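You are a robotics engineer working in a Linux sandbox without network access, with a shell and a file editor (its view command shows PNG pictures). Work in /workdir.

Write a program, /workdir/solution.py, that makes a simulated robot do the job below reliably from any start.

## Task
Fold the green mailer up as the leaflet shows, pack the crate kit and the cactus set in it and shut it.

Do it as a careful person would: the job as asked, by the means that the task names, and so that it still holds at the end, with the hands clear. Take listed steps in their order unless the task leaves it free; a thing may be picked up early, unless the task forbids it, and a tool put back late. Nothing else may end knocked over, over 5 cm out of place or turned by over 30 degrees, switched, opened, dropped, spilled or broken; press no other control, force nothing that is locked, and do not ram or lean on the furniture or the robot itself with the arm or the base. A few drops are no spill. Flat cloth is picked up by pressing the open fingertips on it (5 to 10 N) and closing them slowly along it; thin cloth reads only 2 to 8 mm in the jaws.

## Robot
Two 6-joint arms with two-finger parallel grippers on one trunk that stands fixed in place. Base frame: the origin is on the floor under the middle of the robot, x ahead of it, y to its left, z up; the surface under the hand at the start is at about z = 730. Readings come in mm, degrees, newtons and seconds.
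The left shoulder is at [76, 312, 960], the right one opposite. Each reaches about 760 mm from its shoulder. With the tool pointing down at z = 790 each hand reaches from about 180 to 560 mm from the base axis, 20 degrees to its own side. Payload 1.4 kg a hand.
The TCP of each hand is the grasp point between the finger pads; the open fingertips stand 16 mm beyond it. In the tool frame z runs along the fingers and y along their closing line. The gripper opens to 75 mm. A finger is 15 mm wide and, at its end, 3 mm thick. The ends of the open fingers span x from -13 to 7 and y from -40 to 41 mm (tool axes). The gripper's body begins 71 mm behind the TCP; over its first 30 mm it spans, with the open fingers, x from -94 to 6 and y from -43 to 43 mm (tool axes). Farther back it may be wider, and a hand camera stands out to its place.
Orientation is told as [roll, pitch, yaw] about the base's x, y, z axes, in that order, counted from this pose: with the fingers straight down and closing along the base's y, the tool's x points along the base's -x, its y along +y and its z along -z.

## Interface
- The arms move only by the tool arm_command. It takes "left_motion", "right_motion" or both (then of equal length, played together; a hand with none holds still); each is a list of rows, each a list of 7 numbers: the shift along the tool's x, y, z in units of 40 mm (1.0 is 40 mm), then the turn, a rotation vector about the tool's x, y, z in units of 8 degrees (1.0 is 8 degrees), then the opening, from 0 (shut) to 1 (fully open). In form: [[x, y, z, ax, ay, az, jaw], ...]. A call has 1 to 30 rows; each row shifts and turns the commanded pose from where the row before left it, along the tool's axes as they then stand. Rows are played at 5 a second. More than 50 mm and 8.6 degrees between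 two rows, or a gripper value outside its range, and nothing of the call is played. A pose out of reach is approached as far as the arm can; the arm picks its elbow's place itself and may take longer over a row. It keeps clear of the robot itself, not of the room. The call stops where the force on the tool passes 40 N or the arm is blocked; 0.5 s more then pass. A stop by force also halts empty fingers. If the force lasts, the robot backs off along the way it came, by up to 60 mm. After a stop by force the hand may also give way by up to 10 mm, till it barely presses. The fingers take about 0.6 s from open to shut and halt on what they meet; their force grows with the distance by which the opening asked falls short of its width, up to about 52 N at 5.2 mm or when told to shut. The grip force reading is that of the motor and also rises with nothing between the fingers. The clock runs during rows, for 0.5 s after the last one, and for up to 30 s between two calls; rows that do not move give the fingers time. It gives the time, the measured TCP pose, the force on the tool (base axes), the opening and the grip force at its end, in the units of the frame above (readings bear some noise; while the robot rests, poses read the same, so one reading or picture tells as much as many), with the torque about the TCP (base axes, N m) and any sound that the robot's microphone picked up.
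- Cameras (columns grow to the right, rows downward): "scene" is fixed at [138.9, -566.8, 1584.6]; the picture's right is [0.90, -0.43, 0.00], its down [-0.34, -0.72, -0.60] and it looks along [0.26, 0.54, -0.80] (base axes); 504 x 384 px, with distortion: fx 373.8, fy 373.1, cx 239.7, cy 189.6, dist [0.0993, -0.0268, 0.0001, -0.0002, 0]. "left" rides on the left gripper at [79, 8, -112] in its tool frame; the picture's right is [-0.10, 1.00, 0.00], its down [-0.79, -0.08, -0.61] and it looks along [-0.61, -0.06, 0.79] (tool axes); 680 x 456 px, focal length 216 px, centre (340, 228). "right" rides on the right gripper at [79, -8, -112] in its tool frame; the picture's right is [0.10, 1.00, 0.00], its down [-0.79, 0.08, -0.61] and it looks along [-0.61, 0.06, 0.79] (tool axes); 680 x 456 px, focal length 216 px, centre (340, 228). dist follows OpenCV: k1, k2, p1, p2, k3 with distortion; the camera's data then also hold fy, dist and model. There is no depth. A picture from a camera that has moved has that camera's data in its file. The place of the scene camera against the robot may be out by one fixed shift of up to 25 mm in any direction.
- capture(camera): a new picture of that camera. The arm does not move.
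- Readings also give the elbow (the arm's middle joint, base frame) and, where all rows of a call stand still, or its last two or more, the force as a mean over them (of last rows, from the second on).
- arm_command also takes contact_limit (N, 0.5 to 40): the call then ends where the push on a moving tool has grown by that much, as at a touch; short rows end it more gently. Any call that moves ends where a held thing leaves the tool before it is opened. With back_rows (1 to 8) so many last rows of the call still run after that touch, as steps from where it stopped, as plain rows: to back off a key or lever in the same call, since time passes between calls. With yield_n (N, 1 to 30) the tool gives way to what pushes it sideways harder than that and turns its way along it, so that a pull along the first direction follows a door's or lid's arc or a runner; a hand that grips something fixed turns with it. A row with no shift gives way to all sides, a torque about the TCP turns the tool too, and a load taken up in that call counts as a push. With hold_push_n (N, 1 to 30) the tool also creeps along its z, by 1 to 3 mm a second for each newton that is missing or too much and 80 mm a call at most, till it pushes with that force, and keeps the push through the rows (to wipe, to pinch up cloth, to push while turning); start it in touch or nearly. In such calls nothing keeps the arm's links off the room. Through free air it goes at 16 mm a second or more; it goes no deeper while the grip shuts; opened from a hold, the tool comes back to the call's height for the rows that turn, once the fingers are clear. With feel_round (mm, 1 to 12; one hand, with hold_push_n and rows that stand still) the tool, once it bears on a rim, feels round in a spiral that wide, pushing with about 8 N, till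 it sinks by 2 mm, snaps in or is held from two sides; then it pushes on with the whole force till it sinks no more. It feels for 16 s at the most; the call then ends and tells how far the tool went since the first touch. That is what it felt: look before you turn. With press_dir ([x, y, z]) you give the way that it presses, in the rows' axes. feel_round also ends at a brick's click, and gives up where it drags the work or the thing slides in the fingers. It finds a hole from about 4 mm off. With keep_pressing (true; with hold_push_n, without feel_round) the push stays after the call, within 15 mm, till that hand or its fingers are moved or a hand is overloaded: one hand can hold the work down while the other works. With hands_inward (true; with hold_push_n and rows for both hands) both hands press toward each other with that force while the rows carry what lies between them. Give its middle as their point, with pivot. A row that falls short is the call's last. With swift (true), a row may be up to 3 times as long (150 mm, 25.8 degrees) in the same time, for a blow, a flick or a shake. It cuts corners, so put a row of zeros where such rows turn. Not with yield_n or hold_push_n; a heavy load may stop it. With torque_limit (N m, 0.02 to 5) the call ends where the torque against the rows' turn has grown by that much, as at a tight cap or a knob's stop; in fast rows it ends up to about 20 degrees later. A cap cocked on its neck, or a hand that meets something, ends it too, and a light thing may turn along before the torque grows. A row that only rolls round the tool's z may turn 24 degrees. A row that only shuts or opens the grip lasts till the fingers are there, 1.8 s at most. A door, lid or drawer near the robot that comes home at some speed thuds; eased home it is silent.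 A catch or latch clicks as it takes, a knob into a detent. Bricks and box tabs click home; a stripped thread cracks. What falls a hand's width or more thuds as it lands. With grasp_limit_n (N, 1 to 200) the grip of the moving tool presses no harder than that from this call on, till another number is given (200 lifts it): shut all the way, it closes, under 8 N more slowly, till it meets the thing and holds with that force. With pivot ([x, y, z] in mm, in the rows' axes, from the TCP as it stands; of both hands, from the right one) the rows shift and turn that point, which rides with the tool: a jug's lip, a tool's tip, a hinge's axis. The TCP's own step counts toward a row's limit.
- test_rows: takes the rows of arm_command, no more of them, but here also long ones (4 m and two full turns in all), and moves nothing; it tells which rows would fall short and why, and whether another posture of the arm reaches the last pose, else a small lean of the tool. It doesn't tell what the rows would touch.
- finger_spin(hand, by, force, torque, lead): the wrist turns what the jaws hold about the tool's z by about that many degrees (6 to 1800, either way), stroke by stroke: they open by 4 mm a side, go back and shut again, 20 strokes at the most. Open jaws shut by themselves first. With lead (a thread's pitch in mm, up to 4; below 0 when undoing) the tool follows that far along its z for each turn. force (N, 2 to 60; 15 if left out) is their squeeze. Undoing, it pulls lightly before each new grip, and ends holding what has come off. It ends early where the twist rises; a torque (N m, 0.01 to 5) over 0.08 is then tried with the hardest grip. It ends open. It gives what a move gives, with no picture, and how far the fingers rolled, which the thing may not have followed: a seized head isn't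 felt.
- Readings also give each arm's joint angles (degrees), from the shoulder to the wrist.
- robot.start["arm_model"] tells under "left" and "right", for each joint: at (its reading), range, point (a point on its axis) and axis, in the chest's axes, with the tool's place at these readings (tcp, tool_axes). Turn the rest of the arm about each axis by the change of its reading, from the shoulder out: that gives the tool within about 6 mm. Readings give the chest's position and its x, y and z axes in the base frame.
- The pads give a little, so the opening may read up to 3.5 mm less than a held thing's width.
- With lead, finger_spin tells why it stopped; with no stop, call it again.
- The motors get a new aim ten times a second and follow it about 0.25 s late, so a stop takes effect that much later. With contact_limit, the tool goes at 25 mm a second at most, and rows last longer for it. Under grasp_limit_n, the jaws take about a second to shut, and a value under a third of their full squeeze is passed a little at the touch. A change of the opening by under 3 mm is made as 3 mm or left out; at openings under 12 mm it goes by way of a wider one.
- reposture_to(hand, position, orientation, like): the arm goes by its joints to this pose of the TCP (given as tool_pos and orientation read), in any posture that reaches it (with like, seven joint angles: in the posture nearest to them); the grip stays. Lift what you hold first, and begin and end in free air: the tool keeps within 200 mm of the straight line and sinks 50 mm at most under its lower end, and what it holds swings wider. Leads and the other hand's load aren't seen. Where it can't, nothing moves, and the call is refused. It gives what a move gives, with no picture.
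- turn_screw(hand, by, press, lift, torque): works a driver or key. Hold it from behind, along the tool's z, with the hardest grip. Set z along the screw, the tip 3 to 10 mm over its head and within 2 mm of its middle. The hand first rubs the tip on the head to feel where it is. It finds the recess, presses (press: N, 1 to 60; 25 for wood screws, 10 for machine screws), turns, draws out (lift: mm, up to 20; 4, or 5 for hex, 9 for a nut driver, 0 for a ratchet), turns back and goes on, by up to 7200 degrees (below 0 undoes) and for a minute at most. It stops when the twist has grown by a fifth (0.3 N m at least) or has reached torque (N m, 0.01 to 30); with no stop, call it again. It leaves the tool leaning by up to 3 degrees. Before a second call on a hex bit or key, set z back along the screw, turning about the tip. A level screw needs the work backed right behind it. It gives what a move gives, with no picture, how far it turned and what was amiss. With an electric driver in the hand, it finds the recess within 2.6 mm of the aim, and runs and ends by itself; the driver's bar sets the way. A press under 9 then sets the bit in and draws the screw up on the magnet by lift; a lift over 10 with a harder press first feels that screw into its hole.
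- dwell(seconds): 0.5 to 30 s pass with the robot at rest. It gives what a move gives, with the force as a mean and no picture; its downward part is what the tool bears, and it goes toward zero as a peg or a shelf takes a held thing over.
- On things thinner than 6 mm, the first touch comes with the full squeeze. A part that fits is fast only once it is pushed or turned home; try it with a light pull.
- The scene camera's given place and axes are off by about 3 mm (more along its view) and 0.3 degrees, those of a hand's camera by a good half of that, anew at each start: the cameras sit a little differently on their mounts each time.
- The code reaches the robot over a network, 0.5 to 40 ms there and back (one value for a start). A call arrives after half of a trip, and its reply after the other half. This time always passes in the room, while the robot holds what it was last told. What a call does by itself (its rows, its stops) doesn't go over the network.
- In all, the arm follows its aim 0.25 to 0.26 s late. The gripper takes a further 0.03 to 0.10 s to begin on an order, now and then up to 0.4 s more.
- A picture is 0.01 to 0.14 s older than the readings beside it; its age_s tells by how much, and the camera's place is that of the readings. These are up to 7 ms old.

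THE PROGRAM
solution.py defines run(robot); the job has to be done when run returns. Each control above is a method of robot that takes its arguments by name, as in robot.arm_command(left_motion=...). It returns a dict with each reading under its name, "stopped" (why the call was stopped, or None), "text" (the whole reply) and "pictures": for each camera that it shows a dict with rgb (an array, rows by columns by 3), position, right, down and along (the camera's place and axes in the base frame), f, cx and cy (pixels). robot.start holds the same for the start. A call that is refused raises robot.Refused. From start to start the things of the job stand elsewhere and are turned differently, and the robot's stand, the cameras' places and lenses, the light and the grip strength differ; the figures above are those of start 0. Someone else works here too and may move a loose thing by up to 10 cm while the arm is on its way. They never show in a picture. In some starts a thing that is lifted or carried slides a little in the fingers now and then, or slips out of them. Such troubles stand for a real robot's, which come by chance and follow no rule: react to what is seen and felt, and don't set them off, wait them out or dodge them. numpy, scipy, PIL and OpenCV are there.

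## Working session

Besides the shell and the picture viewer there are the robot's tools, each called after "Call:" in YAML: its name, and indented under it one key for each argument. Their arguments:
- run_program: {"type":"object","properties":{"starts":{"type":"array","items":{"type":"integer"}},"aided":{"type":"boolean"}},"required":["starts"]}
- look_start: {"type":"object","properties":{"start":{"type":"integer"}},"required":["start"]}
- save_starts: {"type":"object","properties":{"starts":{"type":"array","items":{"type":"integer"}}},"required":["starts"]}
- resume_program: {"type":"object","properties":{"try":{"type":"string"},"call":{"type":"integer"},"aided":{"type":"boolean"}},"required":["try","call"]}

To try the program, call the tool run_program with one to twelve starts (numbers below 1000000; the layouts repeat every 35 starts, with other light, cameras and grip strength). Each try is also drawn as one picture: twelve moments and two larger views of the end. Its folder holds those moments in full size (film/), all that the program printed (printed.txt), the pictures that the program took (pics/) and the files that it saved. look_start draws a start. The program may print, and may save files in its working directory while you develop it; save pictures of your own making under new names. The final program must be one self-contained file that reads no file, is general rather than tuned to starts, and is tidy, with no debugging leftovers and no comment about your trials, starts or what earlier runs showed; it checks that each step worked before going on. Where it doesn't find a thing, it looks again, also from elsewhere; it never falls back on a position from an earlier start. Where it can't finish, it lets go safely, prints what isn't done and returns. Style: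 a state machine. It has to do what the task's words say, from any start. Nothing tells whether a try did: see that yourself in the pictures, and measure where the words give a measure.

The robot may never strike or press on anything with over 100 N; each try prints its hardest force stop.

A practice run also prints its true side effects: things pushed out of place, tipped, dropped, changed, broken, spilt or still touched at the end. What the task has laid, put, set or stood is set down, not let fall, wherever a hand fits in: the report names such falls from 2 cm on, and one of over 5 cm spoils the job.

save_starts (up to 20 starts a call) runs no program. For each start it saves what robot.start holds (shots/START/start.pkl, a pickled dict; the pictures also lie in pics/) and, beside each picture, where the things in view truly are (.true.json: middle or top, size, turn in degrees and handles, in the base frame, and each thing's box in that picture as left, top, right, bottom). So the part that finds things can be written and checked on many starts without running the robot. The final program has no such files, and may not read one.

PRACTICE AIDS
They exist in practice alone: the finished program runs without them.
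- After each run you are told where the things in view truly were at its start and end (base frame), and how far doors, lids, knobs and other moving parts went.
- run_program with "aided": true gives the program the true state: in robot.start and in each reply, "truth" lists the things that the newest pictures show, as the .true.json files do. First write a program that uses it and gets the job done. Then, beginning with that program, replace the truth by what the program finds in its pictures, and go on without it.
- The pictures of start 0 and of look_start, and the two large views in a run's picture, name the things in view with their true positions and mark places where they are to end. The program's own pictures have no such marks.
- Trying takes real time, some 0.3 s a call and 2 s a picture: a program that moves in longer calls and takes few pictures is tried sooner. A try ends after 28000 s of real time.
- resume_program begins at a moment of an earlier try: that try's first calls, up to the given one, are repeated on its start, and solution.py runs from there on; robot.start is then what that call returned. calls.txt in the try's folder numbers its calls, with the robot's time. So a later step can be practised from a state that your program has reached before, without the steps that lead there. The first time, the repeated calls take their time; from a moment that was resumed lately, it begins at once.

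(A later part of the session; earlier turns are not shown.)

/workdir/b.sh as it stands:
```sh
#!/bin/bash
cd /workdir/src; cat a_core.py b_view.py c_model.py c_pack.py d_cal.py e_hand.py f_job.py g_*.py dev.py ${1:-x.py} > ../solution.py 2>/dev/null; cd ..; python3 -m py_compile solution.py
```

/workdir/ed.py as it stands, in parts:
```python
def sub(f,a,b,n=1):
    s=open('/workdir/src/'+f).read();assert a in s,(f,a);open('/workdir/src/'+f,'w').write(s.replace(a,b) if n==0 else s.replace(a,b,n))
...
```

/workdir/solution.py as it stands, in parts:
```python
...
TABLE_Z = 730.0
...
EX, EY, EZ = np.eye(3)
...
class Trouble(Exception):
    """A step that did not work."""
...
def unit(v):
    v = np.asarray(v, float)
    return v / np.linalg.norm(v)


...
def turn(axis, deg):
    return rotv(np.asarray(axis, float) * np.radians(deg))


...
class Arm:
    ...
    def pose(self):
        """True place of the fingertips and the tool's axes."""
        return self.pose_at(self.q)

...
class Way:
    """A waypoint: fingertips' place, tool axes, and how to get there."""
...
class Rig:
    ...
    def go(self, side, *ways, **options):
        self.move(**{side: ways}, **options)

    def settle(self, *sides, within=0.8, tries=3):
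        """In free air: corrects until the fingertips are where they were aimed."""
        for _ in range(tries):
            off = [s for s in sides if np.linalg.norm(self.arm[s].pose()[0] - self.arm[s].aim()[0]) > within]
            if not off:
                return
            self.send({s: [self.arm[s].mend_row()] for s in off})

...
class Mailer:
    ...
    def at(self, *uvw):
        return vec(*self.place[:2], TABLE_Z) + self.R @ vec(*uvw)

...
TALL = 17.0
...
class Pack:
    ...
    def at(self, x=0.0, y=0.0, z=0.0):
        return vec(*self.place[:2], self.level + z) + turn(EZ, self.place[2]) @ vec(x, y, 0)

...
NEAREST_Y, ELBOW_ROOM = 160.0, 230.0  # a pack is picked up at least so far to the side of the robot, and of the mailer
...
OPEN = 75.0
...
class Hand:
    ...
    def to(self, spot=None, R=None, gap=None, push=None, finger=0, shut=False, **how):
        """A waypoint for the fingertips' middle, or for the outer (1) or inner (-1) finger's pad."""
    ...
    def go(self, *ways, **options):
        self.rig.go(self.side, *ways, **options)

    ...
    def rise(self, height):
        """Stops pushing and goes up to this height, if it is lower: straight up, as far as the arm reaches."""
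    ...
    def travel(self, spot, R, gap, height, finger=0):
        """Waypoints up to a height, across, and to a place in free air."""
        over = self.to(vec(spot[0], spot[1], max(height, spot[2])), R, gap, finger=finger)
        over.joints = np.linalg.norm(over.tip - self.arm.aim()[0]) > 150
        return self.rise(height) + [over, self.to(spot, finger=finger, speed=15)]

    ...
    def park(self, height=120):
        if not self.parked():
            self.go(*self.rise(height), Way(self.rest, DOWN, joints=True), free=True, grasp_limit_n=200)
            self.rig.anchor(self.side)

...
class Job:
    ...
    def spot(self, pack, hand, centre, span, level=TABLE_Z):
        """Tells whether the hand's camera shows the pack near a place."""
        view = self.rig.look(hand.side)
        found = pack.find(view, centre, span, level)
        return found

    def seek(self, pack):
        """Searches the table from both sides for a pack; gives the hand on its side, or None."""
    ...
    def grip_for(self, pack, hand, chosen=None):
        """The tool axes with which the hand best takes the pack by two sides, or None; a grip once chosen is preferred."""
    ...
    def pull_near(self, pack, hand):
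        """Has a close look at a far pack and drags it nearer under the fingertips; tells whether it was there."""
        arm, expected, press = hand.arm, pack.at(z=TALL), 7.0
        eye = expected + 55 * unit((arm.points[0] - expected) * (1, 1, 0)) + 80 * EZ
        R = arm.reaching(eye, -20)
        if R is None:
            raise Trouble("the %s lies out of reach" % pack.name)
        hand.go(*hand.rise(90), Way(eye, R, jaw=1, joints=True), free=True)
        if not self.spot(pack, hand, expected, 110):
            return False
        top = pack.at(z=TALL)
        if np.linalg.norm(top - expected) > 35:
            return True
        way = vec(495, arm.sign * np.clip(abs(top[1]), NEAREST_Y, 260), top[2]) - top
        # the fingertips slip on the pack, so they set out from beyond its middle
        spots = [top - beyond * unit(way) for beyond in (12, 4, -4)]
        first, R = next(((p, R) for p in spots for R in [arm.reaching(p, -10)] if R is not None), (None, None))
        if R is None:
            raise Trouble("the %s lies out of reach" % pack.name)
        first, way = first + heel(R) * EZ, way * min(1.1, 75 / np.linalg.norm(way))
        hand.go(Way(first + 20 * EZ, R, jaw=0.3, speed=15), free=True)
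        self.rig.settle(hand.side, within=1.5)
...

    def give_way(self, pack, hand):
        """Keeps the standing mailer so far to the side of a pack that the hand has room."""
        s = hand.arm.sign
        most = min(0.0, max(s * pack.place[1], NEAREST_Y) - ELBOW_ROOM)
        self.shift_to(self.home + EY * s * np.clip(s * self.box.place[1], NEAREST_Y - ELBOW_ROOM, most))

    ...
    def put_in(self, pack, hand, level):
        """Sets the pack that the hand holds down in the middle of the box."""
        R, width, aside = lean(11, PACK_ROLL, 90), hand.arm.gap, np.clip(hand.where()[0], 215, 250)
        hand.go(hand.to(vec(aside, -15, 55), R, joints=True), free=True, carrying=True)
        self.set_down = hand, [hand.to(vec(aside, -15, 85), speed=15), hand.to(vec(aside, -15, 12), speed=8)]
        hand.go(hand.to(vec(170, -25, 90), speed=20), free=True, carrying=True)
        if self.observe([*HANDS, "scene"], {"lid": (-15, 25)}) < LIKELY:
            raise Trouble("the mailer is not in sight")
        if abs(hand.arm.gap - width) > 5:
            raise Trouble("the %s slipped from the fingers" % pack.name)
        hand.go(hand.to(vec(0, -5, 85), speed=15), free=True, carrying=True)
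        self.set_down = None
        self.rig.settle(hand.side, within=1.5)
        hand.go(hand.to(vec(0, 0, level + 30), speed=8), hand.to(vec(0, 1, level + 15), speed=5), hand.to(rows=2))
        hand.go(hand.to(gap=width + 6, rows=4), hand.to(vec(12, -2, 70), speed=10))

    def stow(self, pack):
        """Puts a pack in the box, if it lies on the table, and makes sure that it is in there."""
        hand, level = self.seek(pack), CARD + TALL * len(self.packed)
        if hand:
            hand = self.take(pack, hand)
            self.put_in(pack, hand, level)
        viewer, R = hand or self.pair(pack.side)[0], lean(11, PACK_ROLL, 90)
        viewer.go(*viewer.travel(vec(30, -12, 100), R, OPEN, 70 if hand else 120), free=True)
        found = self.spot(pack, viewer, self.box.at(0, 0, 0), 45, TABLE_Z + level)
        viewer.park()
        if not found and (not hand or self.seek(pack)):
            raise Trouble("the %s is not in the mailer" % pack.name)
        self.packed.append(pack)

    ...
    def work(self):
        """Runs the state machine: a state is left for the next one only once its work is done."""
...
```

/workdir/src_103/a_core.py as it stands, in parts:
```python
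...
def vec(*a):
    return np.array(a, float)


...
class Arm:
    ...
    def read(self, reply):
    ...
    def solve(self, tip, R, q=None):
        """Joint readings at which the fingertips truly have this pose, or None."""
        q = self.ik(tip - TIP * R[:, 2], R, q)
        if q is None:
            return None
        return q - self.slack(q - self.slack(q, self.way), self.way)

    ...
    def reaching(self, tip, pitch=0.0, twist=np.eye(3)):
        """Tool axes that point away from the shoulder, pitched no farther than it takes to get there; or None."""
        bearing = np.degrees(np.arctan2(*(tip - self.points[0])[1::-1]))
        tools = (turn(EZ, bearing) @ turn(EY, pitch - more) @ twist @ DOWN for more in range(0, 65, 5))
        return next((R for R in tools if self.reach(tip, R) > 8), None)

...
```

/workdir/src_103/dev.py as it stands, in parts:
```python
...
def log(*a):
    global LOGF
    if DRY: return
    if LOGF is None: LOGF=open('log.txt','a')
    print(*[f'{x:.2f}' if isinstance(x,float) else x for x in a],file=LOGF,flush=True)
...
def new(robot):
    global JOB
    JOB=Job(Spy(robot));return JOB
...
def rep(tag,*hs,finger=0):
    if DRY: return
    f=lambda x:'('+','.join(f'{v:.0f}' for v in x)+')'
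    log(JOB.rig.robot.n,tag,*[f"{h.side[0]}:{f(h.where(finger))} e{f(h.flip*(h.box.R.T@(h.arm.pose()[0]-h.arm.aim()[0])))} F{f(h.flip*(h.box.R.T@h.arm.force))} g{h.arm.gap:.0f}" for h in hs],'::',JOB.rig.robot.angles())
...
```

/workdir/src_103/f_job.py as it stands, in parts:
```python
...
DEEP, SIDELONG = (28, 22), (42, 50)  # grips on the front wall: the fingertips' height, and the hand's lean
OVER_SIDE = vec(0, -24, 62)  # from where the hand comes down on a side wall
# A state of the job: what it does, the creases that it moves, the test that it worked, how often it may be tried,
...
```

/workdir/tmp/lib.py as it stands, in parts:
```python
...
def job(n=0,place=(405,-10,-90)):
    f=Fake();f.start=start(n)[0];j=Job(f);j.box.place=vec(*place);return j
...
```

View /workdir/runs/103_start290/film.png

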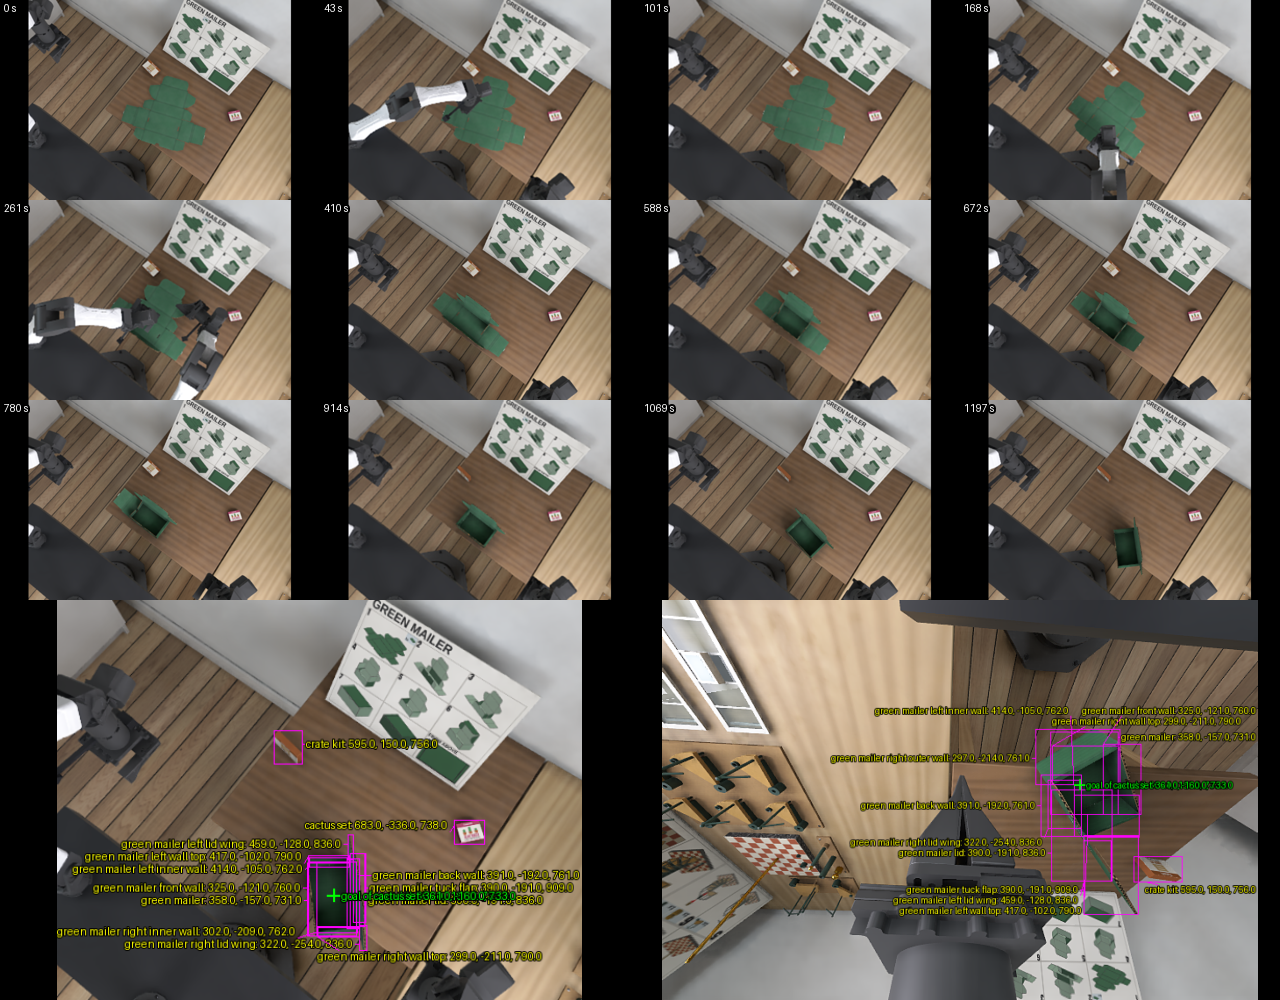

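```bash
cd /workdir && python3 - <<'E'
import cv2,numpy as np,json
d='runs/103_start290/pics/'
ims=[cv2.imread(d+f'{n}_left.png')[::-1,::-1] for n in (430,451,461,464)]
cv2.imwrite('tmp/a.png',np.vstack([np.hstack(ims[:2]),np.hstack(ims[2:])]))
print(open(d+'451_left.json').read()[:600])
E
sed -n 403,413p runs/103_start290/calls.txt; ls runs/103_start290/pics | grep -c true
```

```text
{"position": [454.5, 195.4, 920.0], "right": [0.33, 0.943, 0.0437], "down": [0.4169, -0.1871, 0.8895], "along": [0.8469, -0.2753, -0.4549], "f": 215.8, "cx": 340.0, "cy": 228.0, "age_s": 0.038}
403 869.9 s arm_command
404 871.6 s dwell
405 871.6 s capture
406 874.1 s arm_command
407 874.8 s arm_command
408 875.5 s arm_command
409 876.3 s arm_command
410 878.2 s arm_command
411 881.1 s arm_command
412 883.3 s arm_command
413 887.6 s arm_command
0
```

View /workdir/tmp/a.png

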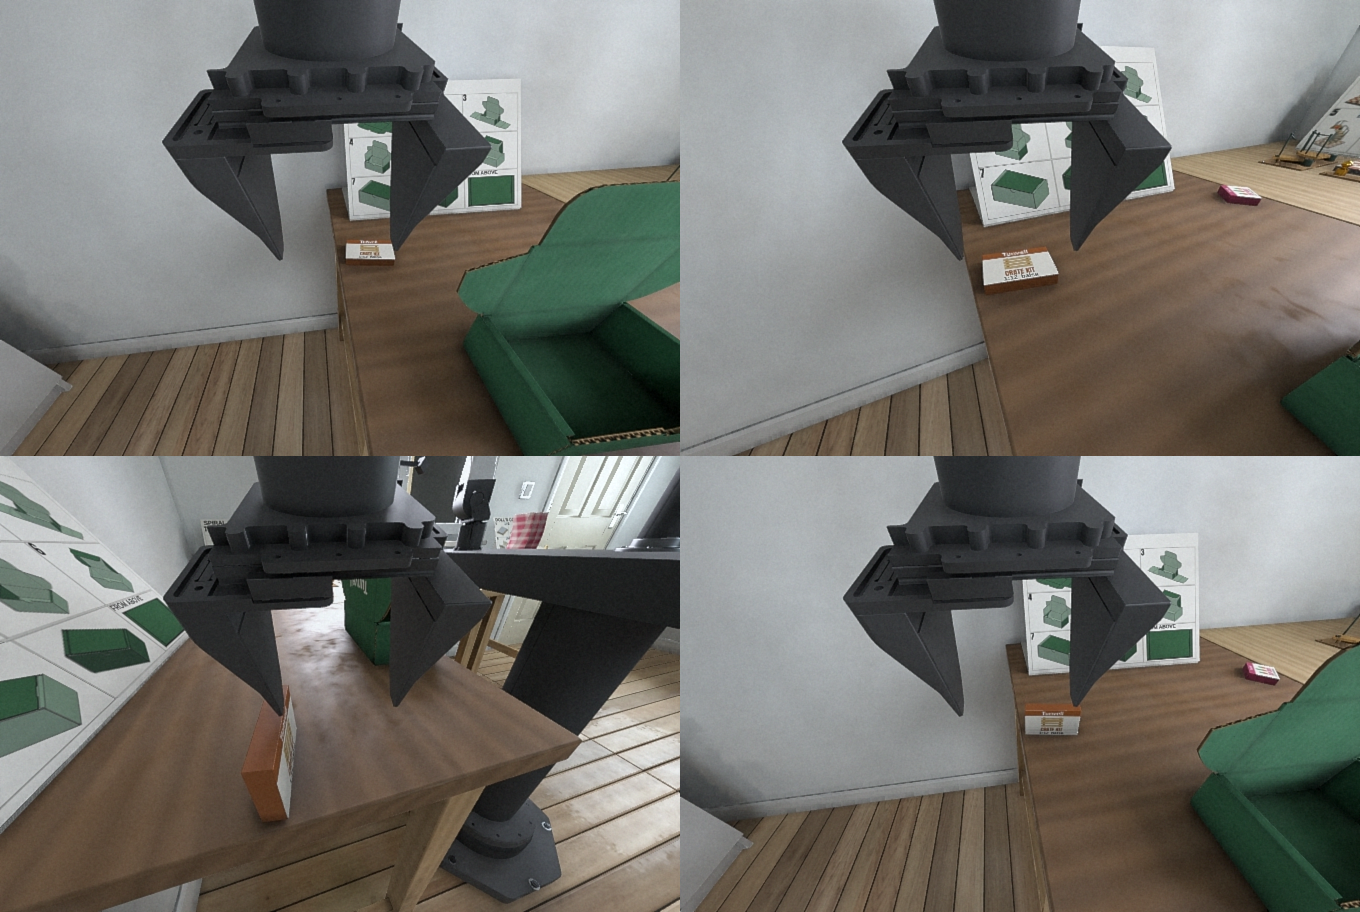

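```bash
cd /workdir && grep -l "on top" runs/08[2-9]*/log.txt runs/090*/log.txt | while read f; do echo "== $f"; grep -E -B1 -A2 "on top" $f | grep -E "pack|on top|pulled" | sed 's/::.*//' | cut -c1-130; done 2>/dev/null | head -120
```

```text
== runs/082_start142/log.txt
331 pack crat [0.85, 0.71] [619.6 238.9  76.6] [622.0, 243.0, 738.0] 77.00
334 on top l:(244,205,1) e(1,-14,-19) F(0,4,6) g22 
334 pulled l:(244,205,1) e(1,-14,-19) F(0,4,6) g22 
337 pack crat [0.85, 0.71] [663.6 265.5  77.4] [671.0, 270.0, 738.0] 78.00
339 pack crat [0.86, 0.72] [667.3 265.3  77.3] [671.0, 270.0, 738.0] 78.00
341 on top l:(269,264,17) e(0,-3,-3) F(-1,4,8) g23 
358 pack crat [0.85, 0.7] [578.7 260.1  79.4] [581.0, 263.0, 738.0] 80.00
363 on top l:(264,177,16) e(-0,-1,-4) F(0,-4,7) g22 
364 pulled l:(252,120,15) e(2,8,-2) F(0,4,5) g22 
367 pack crat [0.81, 0.67] [531.1 249.5  79.9] [533.0, 253.0, 738.0] 80.00
== runs/082_start144/log.txt
344 pack crat [0.85, 0.73] [648.6 159.2 129. ] [653.0, 164.0, 738.0] 130.00
346 on top l:(158,263,16) e(-1,-4,-5) F(-1,2,9) g22 
347 pulled l:(165,132,17) e(2,0,-2) F(-0,3,5) g22 
350 pack crat [0.83, 0.7] [539.9 166.3 133.8] [542.0, 170.0, 738.0] 134.00
== runs/082_start150/log.txt
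338 pack crat [0.83, 0.75] [628.7 167.9 262.2] [647.0, 142.0, 738.0] -100.00
343 on top l:(184,220,13) e(0,-5,-7) F(-1,4,8) g23 
344 pulled l:(184,91,0) e(7,-19,-19) F(-1,4,1) g23 
347 pack crat [0.22, 0.16] [501.8 169.6 262.2] [627.0, 144.0, 738.0] -99.00
357 pack crat [0.83, 0.75] [613.3 168.6 263. ] [627.0, 144.0, 738.0] -99.00
362 on top l:(186,201,10) e(1,-8,-9) F(-1,4,9) g23 
362 pulled l:(186,201,10) e(1,-8,-9) F(-1,4,9) g23 
478 pack cact [0.85, 0.62] [ 684.9 -314.6  319.6] [683.0, -336.0, 738.0] -42.00
483 on top r:(300,279,17) e(1,-4,-4) F(0,-1,8) g23 
484 pulled r:(288,112,18) e(2,1,-2) F(1,2,5) g22 
487 pack cact [0.81, 0.42] [ 534.8 -302.1  318.3] [533.0, -321.0, 738.0] -43.00
== runs/082_start158/log.txt
499 pack cact [0.88, 0.56] [ 637.8 -170.2   63.5] [637.0, -172.0, 738.0] 64.00
504 on top r:(173,238,17) e(1,-2,-3) F(-1,3,9) g22 
505 pulled r:(163,119,16) e(0,3,-2) F(-0,3,4) g22 
508 pack cact [0.85, 0.39] [ 533.3 -163.3   60.1] [531.0, -164.0, 738.0] 60.00
== runs/082_start160/log.txt
397 pack crat [0.86, 0.75] [658.9 198.7  28.9] [644.0, 243.0, 738.0] 33.00
401 on top l:(203,252,17) e(2,-5,-4) F(-0,-3,8) g22 
402 pulled l:(186,117,18) e(1,4,-2) F(-1,4,4) g22 
405 pack crat [0.84, 0.74] [542.3 181.5  27.5] [528.0, 218.0, 738.0] 32.00
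== runs/082_start167/log.txt
408 pack cact [0.84, 0.51] [ 649.6 -287.   115. ] [666.0, -272.0, 738.0] 115.00
413 on top r:(272,254,17) e(-1,-5,-6) F(-0,-5,6) g22 
414 pulled r:(260,103,-0) e(0,-18,-18) F(-0,3,1) g22 
417 pack cact [0.08, 0.01] [ 501.5 -272.2  115. ] [651.0, -270.0, 738.0] 116.00
== runs/082_start171/log.txt
341 pack crat [0.85, 0.71] [629.  294.4  89.1] [626.0, 297.0, 738.0] 90.00
346 on top l:(303,216,16) e(1,-4,-3) F(0,2,9) g22 
524 pack cact [0.87, 0.54] [ 687.5 -111.3   45.5] [695.0, -102.0, 738.0] 46.00
526 on top r:(101,287,15) e(0,-3,-6) F(1,-5,6) g23 
527 pulled r:(157,116,17) e(1,-1,-3) F(-0,3,5) g23 
530 pack cact [0.84, 0.43] [ 534.3 -155.8   46.7] [539.0, -149.0, 738.0] 48.00
== runs/083_start177/log.txt
331 pack crat [0.86, 0.72] [619.1 241.5  76.7] [622.0, 243.0, 738.0] 77.00
336 on top l:(241,209,16) e(-1,-3,-4) F(1,-5,6) g23 
337 pulled l:(240,143,16) e(-0,7,-3) F(0,4,5) g23 
340 pack crat [0.84, 0.72] [567.  241.3  79.2] [569.0, 243.0, 738.0] 80.00
382 pack cact [0.84, 0.57] [ 673.  -181.4  324.6] [684.0, -174.0, 738.0] -35.00
387 on top r:(236,277,15) e(-0,-3,-7) F(-0,-5,6) g22 
388 pulled r:(241,207,16) e(3,2,-4) F(0,4,5) g22 
391 pack cact [0.83, 0.49] [ 616.4 -187.6  323.5] [624.0, -182.0, 738.0] -36.00
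394 on top r:(243,221,15) e(1,-3,-6) F(-2,4,7) g23 
395 pulled r:(245,151,16) e(2,3,-3) F(0,4,5) g23 
398 pack cact [0.84, 0.54] [ 562.8 -191.9  322.4] [570.0, -187.0, 738.0] -38.00
== runs/083_start184/log.txt
420 pack cact [0.75, 0.38] [ 611.  -241.2  201.9] [641.0, -234.0, 738.0] -157.00
423 on top r:(236,214,16) e(1,-5,-4) F(1,-1,10) g22 
424 pulled r:(239,147,16) e(2,3,-2) F(-1,6,5) g22 
427 pack cact [0.84, 0.46] [ 565.6 -240.6  202.2] [581.0, -236.0, 738.0] -157.00
== runs/083_start189/log.txt
432 pack crat [0.83, 0.79] [678.3 188.2 284.1] [666.0, 205.0, 738.0] -74.00
437 on top l:(233,269,16) e(-0,-7,-5) F(1,-7,9) g23 
438 pulled l:(235,198,16) e(2,-2,-4) F(-0,0,5) g23 
441 pack crat [0.67, 0.61] [611.4 189.8 284.1] [609.0, 204.0, 738.0] -73.00
485 pack crat [0.73, 0.66] [603.6 191.6 284.7] [609.0, 204.0, 738.0] -73.00
490 on top l:(233,201,15) e(1,-4,-4) F(0,-4,6) g23 
491 pulled l:(236,136,15) e(0,5,-4) F(-0,3,5) g23 
494 pack crat [0.8, 0.59] [563.1 191.7 285.8] [549.0, 206.0, 738.0] -73.00
537 pack cact [0.83, 0.49] [ 661.4 -171.9   98.7] [656.0, -151.0, 738.0] 98.00
542 on top r:(232,257,18) e(1,-4,-3) F(-2,1,8) g23 
543 pulled r:(235,188,17) e(2,2,-3) F(0,4,6) g23 
546 pack cact [0.83, 0.49] [ 603.5 -174.   102.5] [597.0, -157.0, 738.0] 101.00
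== runs/083_start195/log.txt
344 pack crat [0.82, 0.7] [651.8 207.1  29.6] [644.0, 243.0, 738.0] 33.00
348 on top l:(225,259,17) e(-1,-5,-4) F(-0,-5,8) g22 
349 pulled l:(229,194,17) e(1,5,-3) F(-0,4,6) g22 
352 pack crat [0.81, 0.73] [607.4 206.8  30. ] [590.0, 243.0, 738.0] 33.00
== runs/083_start198/log.txt
348 pack crat [0.82, 0.71] [612.8  92.4 181.9] [618.0, 98.0, 738.0] -177.00
353 on top l:(148,219,16) e(1,-4,-5) F(2,-4,7) g22 
354 pulled l:(186,159,16) e(-0,0,-3) F(-2,2,6) g22 
357 pack crat [0.82, 0.69] [566.  124.1 183.4] [571.0, 131.0, 738.0] -175.00
== runs/083_start202/log.txt
335 pack crat [0.82, 0.79] [660.5  90.6 109.7] [683.0, 104.0, 738.0] -68.00
340 on top l:(154,262,15) e(2,-6,-8) F(0,-5,8) g23 
341 pulled l:(181,197,16) e(-1,-1,-4) F(-1,4,5) g23 
344 pack crat [0.82, 0.8] [615.5 114.3 290.3] [625.0, 125.0, 738.0] -68.00
349 on top l:(178,220,15) e(0,-4,-5) F(-1,4,8) g22 
350 pulled l:(202,151,15) e(0,-0,-3) F(-1,3,5) g22 
353 pack crat [0.81, 0.66] [561.8 130.6 287.8] [570.0, 141.0, 738.0] -70.00
389 pack cact [0.78, 0.46] [ 673.8 -287.2  116.4] [666.0, -272.0, 738.0] 115.00
394 on top r:(282,281,15) e(-2,-5,-9) F(1,-4,8) g23 
395 pulled r:(276,207,15) e(2,-1,-3) F(1,4,6) g23 
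398 pack cact [0.82, 0.52] [ 591.6 -286.5  112. ] [606.0, -272.0, 738.0] 116.00
== runs/083_start206/log.txt
424 pack crat [0.84, 0.7] [629.8 292.2  89.1] [626.0, 297.0, 738.0] 90.00
427 on top l:(289,231,16) e(2,-4,-4) F(0,-0,8) g23 
428 pulled l:(275,164,17) e(2,2,-3) F(1,4,5) g23 
431 pack crat [0.79, 0.7] [575.6 279.   88.8] [571.0, 284.0, 738.0] 90.00
450 pack cact [0.88, 0.56] [ 688.5 -112.4   45.7] [695.0, -102.0, 738.0] 46.00
454 on top r:(117,287,16) e(1,-3,-6) F(-1,2,8) g23 
455 pulled r:(137,216,15) e(-0,-2,-5) F(-1,2,6) g23 
458 pack cact [0.87, 0.57] [ 644.6 -123.3   46. ] [651.0, -115.0, 738.0] 46.00
462 on top r:(129,242,16) e(1,-5,-6) F(-1,3,10) g23 
463 pulled r:(146,174,16) e(0,0,-4) F(-0,4,5) g23 
466 pack cact [0.85, 0.4] [ 589.4 -139.9   41.8] [594.0, -132.0, 738.0] 43.00
== runs/083_start207/log.txt
427 pack cact [0.8, 0.51] [ 649.  -206.9  332.9] [657.0, -204.0, 738.0] -27.00
432 on top r:(182,276,17) e(1,-4,-3) F(0,-0,9) g23 
433 pulled r:(185,194,2) e(-0,-11,-18) F(-0,4,2) g23 
436 pack cact [0.79, 0.4] [ 627.  -204.3  337.8] [618.0, -206.0, 738.0] -25.00
438 pack cact [0.82, 0.52] [ 629.4 -204.6  335.5] [618.0, -206.0, 738.0] -25.00
```

```bash
cd /workdir && ./b.sh && cat > tmp/v3.py <<'E'
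exec(open('tmp/lib.py').read())
j=job(0)
for s,pts in (('left',[(659,140),(651,141),(643,142),(680,138),(700,135),(660,245)]),('right',[(695,-336),(695,-174),(720,-170),(730,-336),(640,-187)])):
    a=j.rig.arm[s]
    for p in pts:
        R=a.reaching(vec(*p,747),-10)
        print(s,p,None if R is None else (round(np.degrees(np.arccos(-R[2,2]))),a.solve(vec(*p,747),R).round()))
print(j.rig.arm['left'].limits)
E
python3 tmp/v3.py; python3 clean.py >/dev/null
```

```text
left (659, 140) (30, array([15., 78., 30., 41., 90., -0.]))
left (651, 141) (30, array([15., 73., 39., 36., 90., -0.]))
left (643, 142) (30, array([15., 70., 46., 33., 90., -0.]))
left (680, 138) (35, array([15., 79., 31., 34., 90., -0.]))
left (700, 135) (40, array([14., 79., 31., 28., 90., -0.]))
left (660, 245) (30, array([ 5., 69., 48., 32., 90., -0.]))
right (695, -336) (35, array([-3., 76., 37., 31., 90.,  0.]))
right (695, -174) (40, array([11., 73., 45., 21., 90.,  0.]))
right (720, -170) (45, array([11., 77., 40., 17., 90.,  0.]))
right (730, -336) (45, array([-3., 76., 41., 16., 90.,  0.]))
right (640, -187) (25, array([11., 73., 39., 42., 90.,  0.]))
[[-148.  173.]
 [ -88.  118.]
 [   2.  175.]
 [ -88.   88.]
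 [   2.  178.]
 [-118.  118.]]
```

```bash
cd /workdir && python3 - <<'E'
import cv2,numpy as np,json
d='runs/103_start290/pics/'
names=['448_scene','496_scene','536_scene','576_scene','499_left','502_left','505_left','508_left','513_right','516_right','519_right','522_right','528_left','534_left','568_left','607_left']
ims=[]
for n in names:
    im=cv2.imread(d+n+'.png');im=im if 'scene' in n else im[::-1,::-1]
    im=cv2.resize(im,(380,260),interpolation=cv2.INTER_AREA);cv2.putText(im,n,(4,16),0,.5,(0,255,255),1);ims.append(im)
cv2.imwrite('tmp/a.png',np.vstack([np.hstack(ims[k:k+4]) for k in range(0,16,4)]))
E
```

```text
(no output)
```

View /workdir/tmp/a.png

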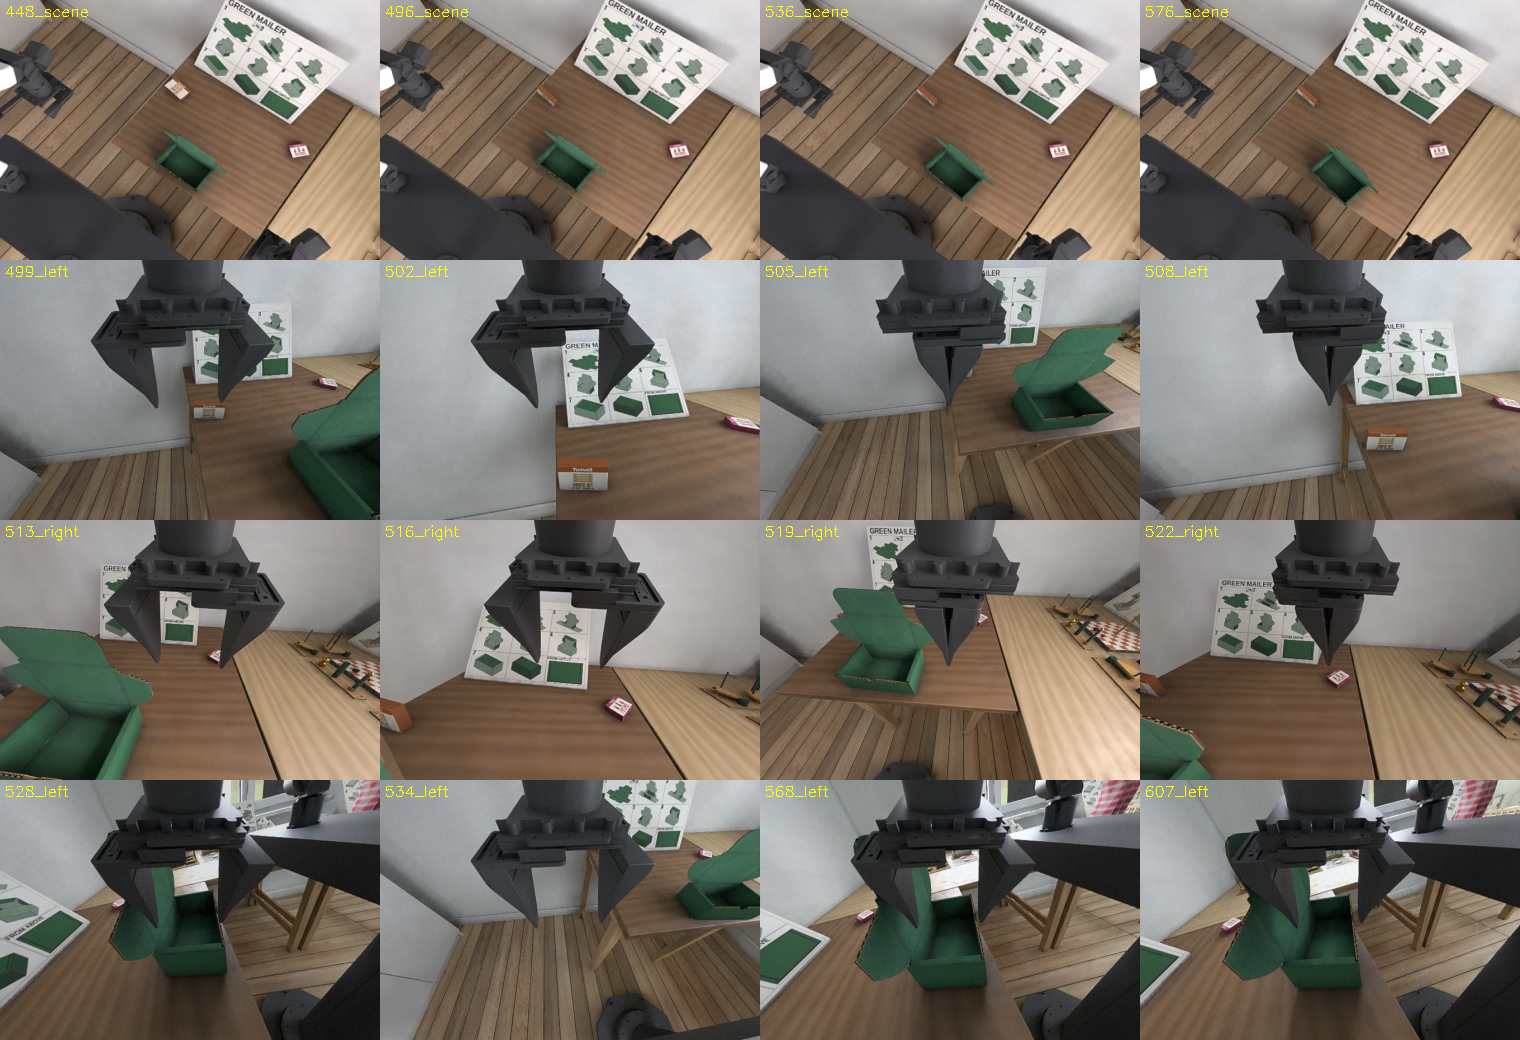

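```bash
cd /workdir && cat > tmp/ends.py <<'E'
import cv2,numpy as np,glob,sys
ims=[]
for d in sorted(glob.glob(f'runs/{sys.argv[1]}_*')):
    P=sorted(glob.glob(d+'/pics/*.png'),key=lambda p:int(p.split('/')[-1].split('_')[0]))
    row=[]
    for cam in ('left','right'):
        im=cv2.imread([p for p in P if cam in p.split('/')[-1]][-1])[::-1,::-1];f=im.astype(float)
        g=((f[...,1]-f[...,2])/(f.sum(-1)+20)>.06).astype(np.uint8);g=cv2.morphologyEx(g,cv2.MORPH_OPEN,np.ones((5,5)))
        n,l,st,c=cv2.connectedComponentsWithStats(g);k=1+st[1:,4].argmax();x,y=c[k]
        cr=cv2.getRectSubPix(np.ascontiguousarray(im),(170,130),(float(x),float(y)));cr=(255*(cr/255.)**.7).astype(np.uint8)
        row.append(cv2.resize(cr,(255,195),interpolation=cv2.INTER_CUBIC))
    im=np.hstack(row);cv2.putText(im,d[-3:],(4,16),0,.55,(0,255,255),2);ims.append(im)
while len(ims)%3: ims.append(ims[0]*0)
cv2.imwrite('tmp/a.png',np.vstack([np.hstack(ims[k:k+3]) for k in range(0,len(ims),3)]))
E
python3 tmp/ends.py 103
```

```text
(no output)
```

View /workdir/tmp/a.png

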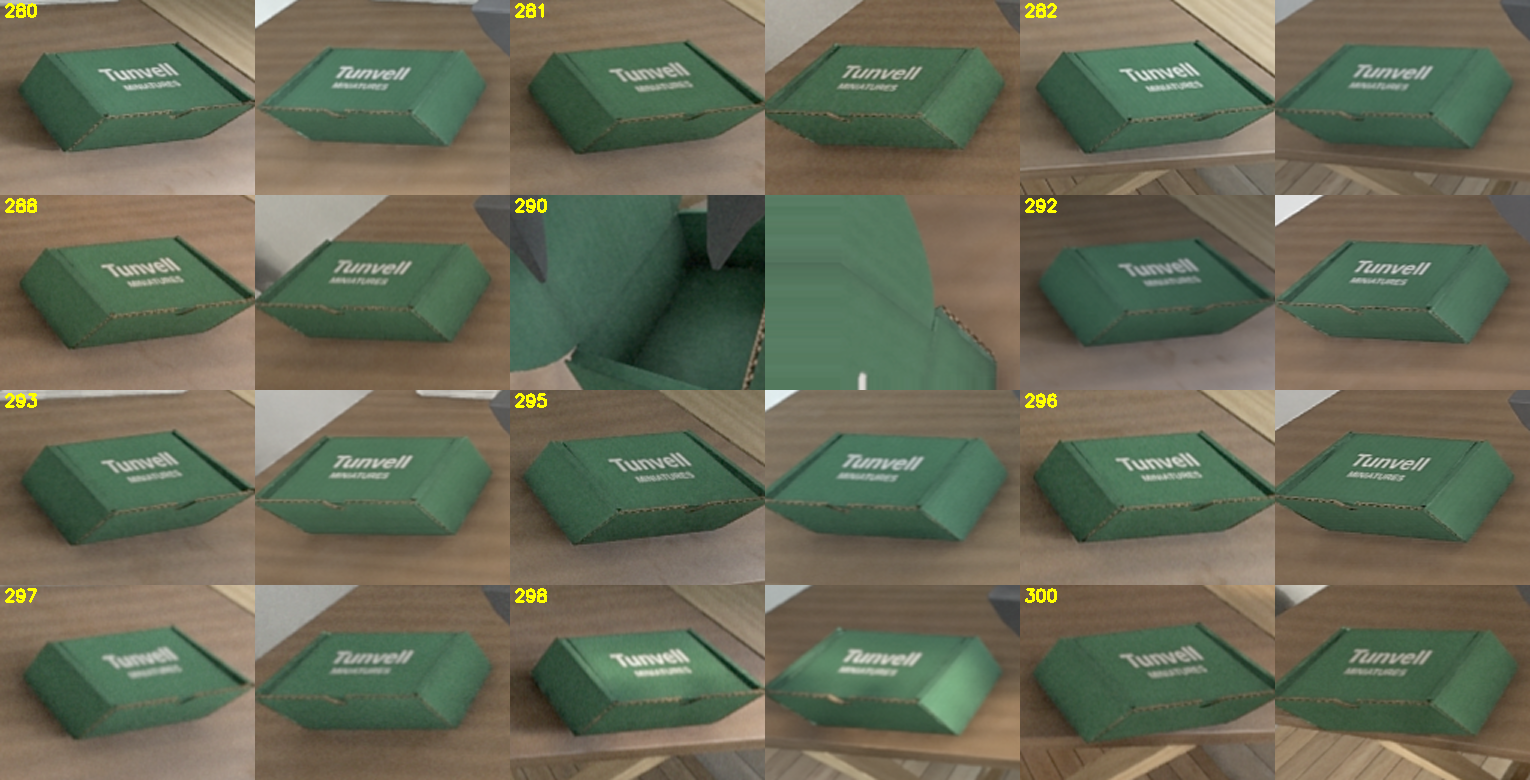

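```bash
cd /workdir && cat > tmp/e4.py <<'E'
from ed import *
s=open('src/g_5.py').read()
a=s.index('        way = vec(495, arm.sign');z=s.index('    def give_way')
s=s[:a]+'''        way = vec(505, arm.sign * np.clip(abs(top[1]), NEAREST_Y, 260), top[2]) - top
        depth = np.abs(unit(way) @ turn(EZ, pack.place[2]))[:2] @ pack.half
        for beyond in np.arange(depth + 14, -6, -6):
            first = pack.at(z=TALL / 2 + 1) - beyond * unit(way)
            R = arm.reaching(first, -25)
            if R is not None:
                break
        else:
            raise Trouble("the %s lies out of reach" % pack.name)
        # on top the fingertips slip, and they would tip the pack up once they are near its front edge
        length = min(np.linalg.norm(way) + 10, 95, max(25, 2 * (beyond + depth - 22)))
        hand.go(Way(first + 30 * EZ, R, jaw=0.35, speed=15), free=True)
        self.rig.settle(hand.side, within=1.5, tries=2)
        hand.go(Way(first, speed=5), Way(rows=2))
        rep("behind %.0f %.0f pitch %.0f" % (beyond - depth, length, np.degrees(np.arccos(-R[2, 2]))), hand)
        hand.go(Way(first + length * unit(way), speed=8), Way(rows=2))
        rep("pulled", hand)
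        here = np.r_[arm.pose()[0][:2], first[2]]
        hand.go(Way(here + 20 * EZ, speed=5), Way(here + 80 * EZ, speed=15), free=True)
        pack.place[:2] += 0.9 * (here - first)[:2]
        return True

'''+s[z:]
open('src/g_5.py','w').write(s)
sub('g_5.py','''        """Has a close look at a far pack and drags it nearer under the fingertips; tells whether it was there."""
        arm, expected, press = hand.arm, pack.at(z=TALL), 7.0
''','''        """Has a close look at a far pack and draws it nearer with the fingertips behind it or, if the arm is too short
        for that, on top of it; tells whether it was there."""
        arm, expected = hand.arm, pack.at(z=TALL)
''')
sub('g_5.py','''        viewer.go(*viewer.travel(vec(30, -12, 100), R, OPEN, 70 if hand else 120), free=True)
        found = self.spot(pack, viewer, self.box.at(0, 0, 0), 45, TABLE_Z + level)
        viewer.park()
''','''        if not hand:
            viewer.go(*viewer.travel(BESIDE, R, OPEN, 120))
        viewer.go(*viewer.travel(vec(30, -12, 100), R, OPEN, 70), free=True)
        found = self.spot(pack, viewer, self.box.at(0, 0, 0), 45, TABLE_Z + level)
        viewer.go(viewer.to(BESIDE, speed=20))
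        viewer.park()
''')
sub('g_5.py','hand.to(vec(170, -25, 90), speed=20)','hand.to(BESIDE, speed=20)')
sub('f_job.py','OVER_SIDE = ','BESIDE = vec(170, -25, 90)  # from where the hand comes over the open box\nOVER_SIDE = ')
E
PYTHONPATH=. python3 tmp/e4.py
cat > src/x8.py <<'E'
@guard
def run(robot):
    j=new(robot);j.work(0,3)
    for pack in j.packs:
        hand=j.seek(pack)
        for k in range(6):
            if pack.place[0]<545: break
            if not j.pull_near(pack,hand): log('LOST');break
        eye=pack.at(z=TALL)+55*unit((hand.arm.points[0]-pack.at())*(1,1,0))+80*EZ
        hand.go(*hand.rise(90),Way(eye,hand.arm.reaching(eye,-20),jaw=1,joints=True),free=True);j.spot(pack,hand,pack.at(),110)
        log('grip',j.grip_for(pack,hand) is not None);hand.park()
E
./b.sh x8.py; tmp/smoke.sh 1; grep -n "BESIDE" solution.py | cut -c1-100; python3 tmp/feas.py "[(402,-70),(415,70),(402,0)]" 2>&1 | tail -8
```

```text
CK s0 find the blank call 0 t 0 08:34 cpu 0
1084:BESIDE = vec(170, -25, 90)  # from where the hand comes over the open box
1799:        hand.go(hand.to(BESIDE, speed=20), free=True, carrying=True)
1820:            viewer.go(*viewer.travel(BESIDE, R, OPEN, 120))
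1823:        viewer.go(viewer.to(BESIDE, speed=20))
(402, -70) lroll:arms13 rwing:Xr[190,20,110]
(415, 70) set:Xl[-15,-69,77] lbear:joint1 rroll:arms14 lwing:Xl[-190,20,110]
(402, 0) 
reached the first call
```

```bash
cd /workdir && awk '$2>1270' runs/103_start288/calls.txt | awk '{printf "%s:%s:%s ",$1,$2,substr($4,1,4)}'; python3 - <<'E'
import cv2,numpy as np,glob
P=sorted(glob.glob('runs/103_start288/pics/*.png'),key=lambda p:int(p.split('/')[-1].split('_')[0]))[-12:]
ims=[]
for p in P:
    if 'scene' in p: continue
    im=cv2.imread(p)[::-1,::-1];im=(255*(im/255.)**.7).astype(np.uint8)
    im=cv2.resize(im,(500,336),interpolation=cv2.INTER_AREA);cv2.putText(im,p.split('/')[-1],(4,16),0,.5,(0,255,255),1);ims.append(im)
while len(ims)%3: ims.append(ims[0]*0)
cv2.imwrite('tmp/a.png',np.vstack([np.hstack(ims[k:k+3]) for k in range(0,len(ims),3)]))
E
```

```text
630:1270.9:dwel 631:1271.0:capt 632:1271.0:capt 633:1271.1:capt 634:1275.8:arm_ 635:1277.5:dwel 636:1277.5:capt 637:1284.3:arm_ 638:1288.8:arm_ 639:1291.1:arm_ 640:1292.4:arm_ 641:1293.2:arm_ 642:1295.7:dwel 643:1296.7:arm_ 644:1302.2:arm_ 645:1306.2:arm_ 646:1306.9:repo 647:1308.7:dwel 648:1308.7:capt 649:1308.7:capt 650:1308.8:capt 651:1313.5:arm_ 652:1315.2:dwel 653:1315.3:capt 654:1321.6:arm_ 655:1322.3:arm_ 656:1323.2:arm_ 657:1326.2:arm_ 658:1326.9:arm_ 659:1328.2:arm_ 660:1329.4:arm_ 661:1330.5:arm_ 662:1331.7:arm_ 663:1332.5:arm_ 664:1333.9:arm_ 665:1334.6:arm_ 666:1335.4:arm_ 667:1336.1:arm_ 668:1337.5:arm_ 669:1338.3:arm_ 670:1339.5:arm_ 671:1340.2:arm_ 672:1345.0:arm_ 673:1348.9:arm_ 674:1349.7:repo 675:1350.4:repo 676:1351.2:repo 677:1352.9:dwel 678:1352.9:capt 679:1353.0:capt 680:1353.1:capt 681:1358.2:arm_ 682:1359.9:dwel 683:1360.0:capt 684:1366.3:arm_ 685:1367.0:arm_ 686:1370.0:arm_ 687:1371.2:arm_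 688:1372.0:arm_ 689:1372.9:arm_ 690:1374.1:arm_ 691:1375.2:arm_ 692:1376.6:arm_ 693:1377.3:arm_ 694:1378.1:arm_ 695:1378.8:arm_ 696:1381.0:arm_ 697:1382.1:arm_ 698:1382.9:arm_ 699:1384.2:arm_ 700:1385.0:arm_ 701:1386.3:arm_ 702:1411.8:dwel 703:1416.0:arm_ 704:1420.0:arm_ 705:1420.7:repo 706:1422.4:dwel 707:1422.5:capt 708:1422.5:capt 709:1422.6:capt 
```

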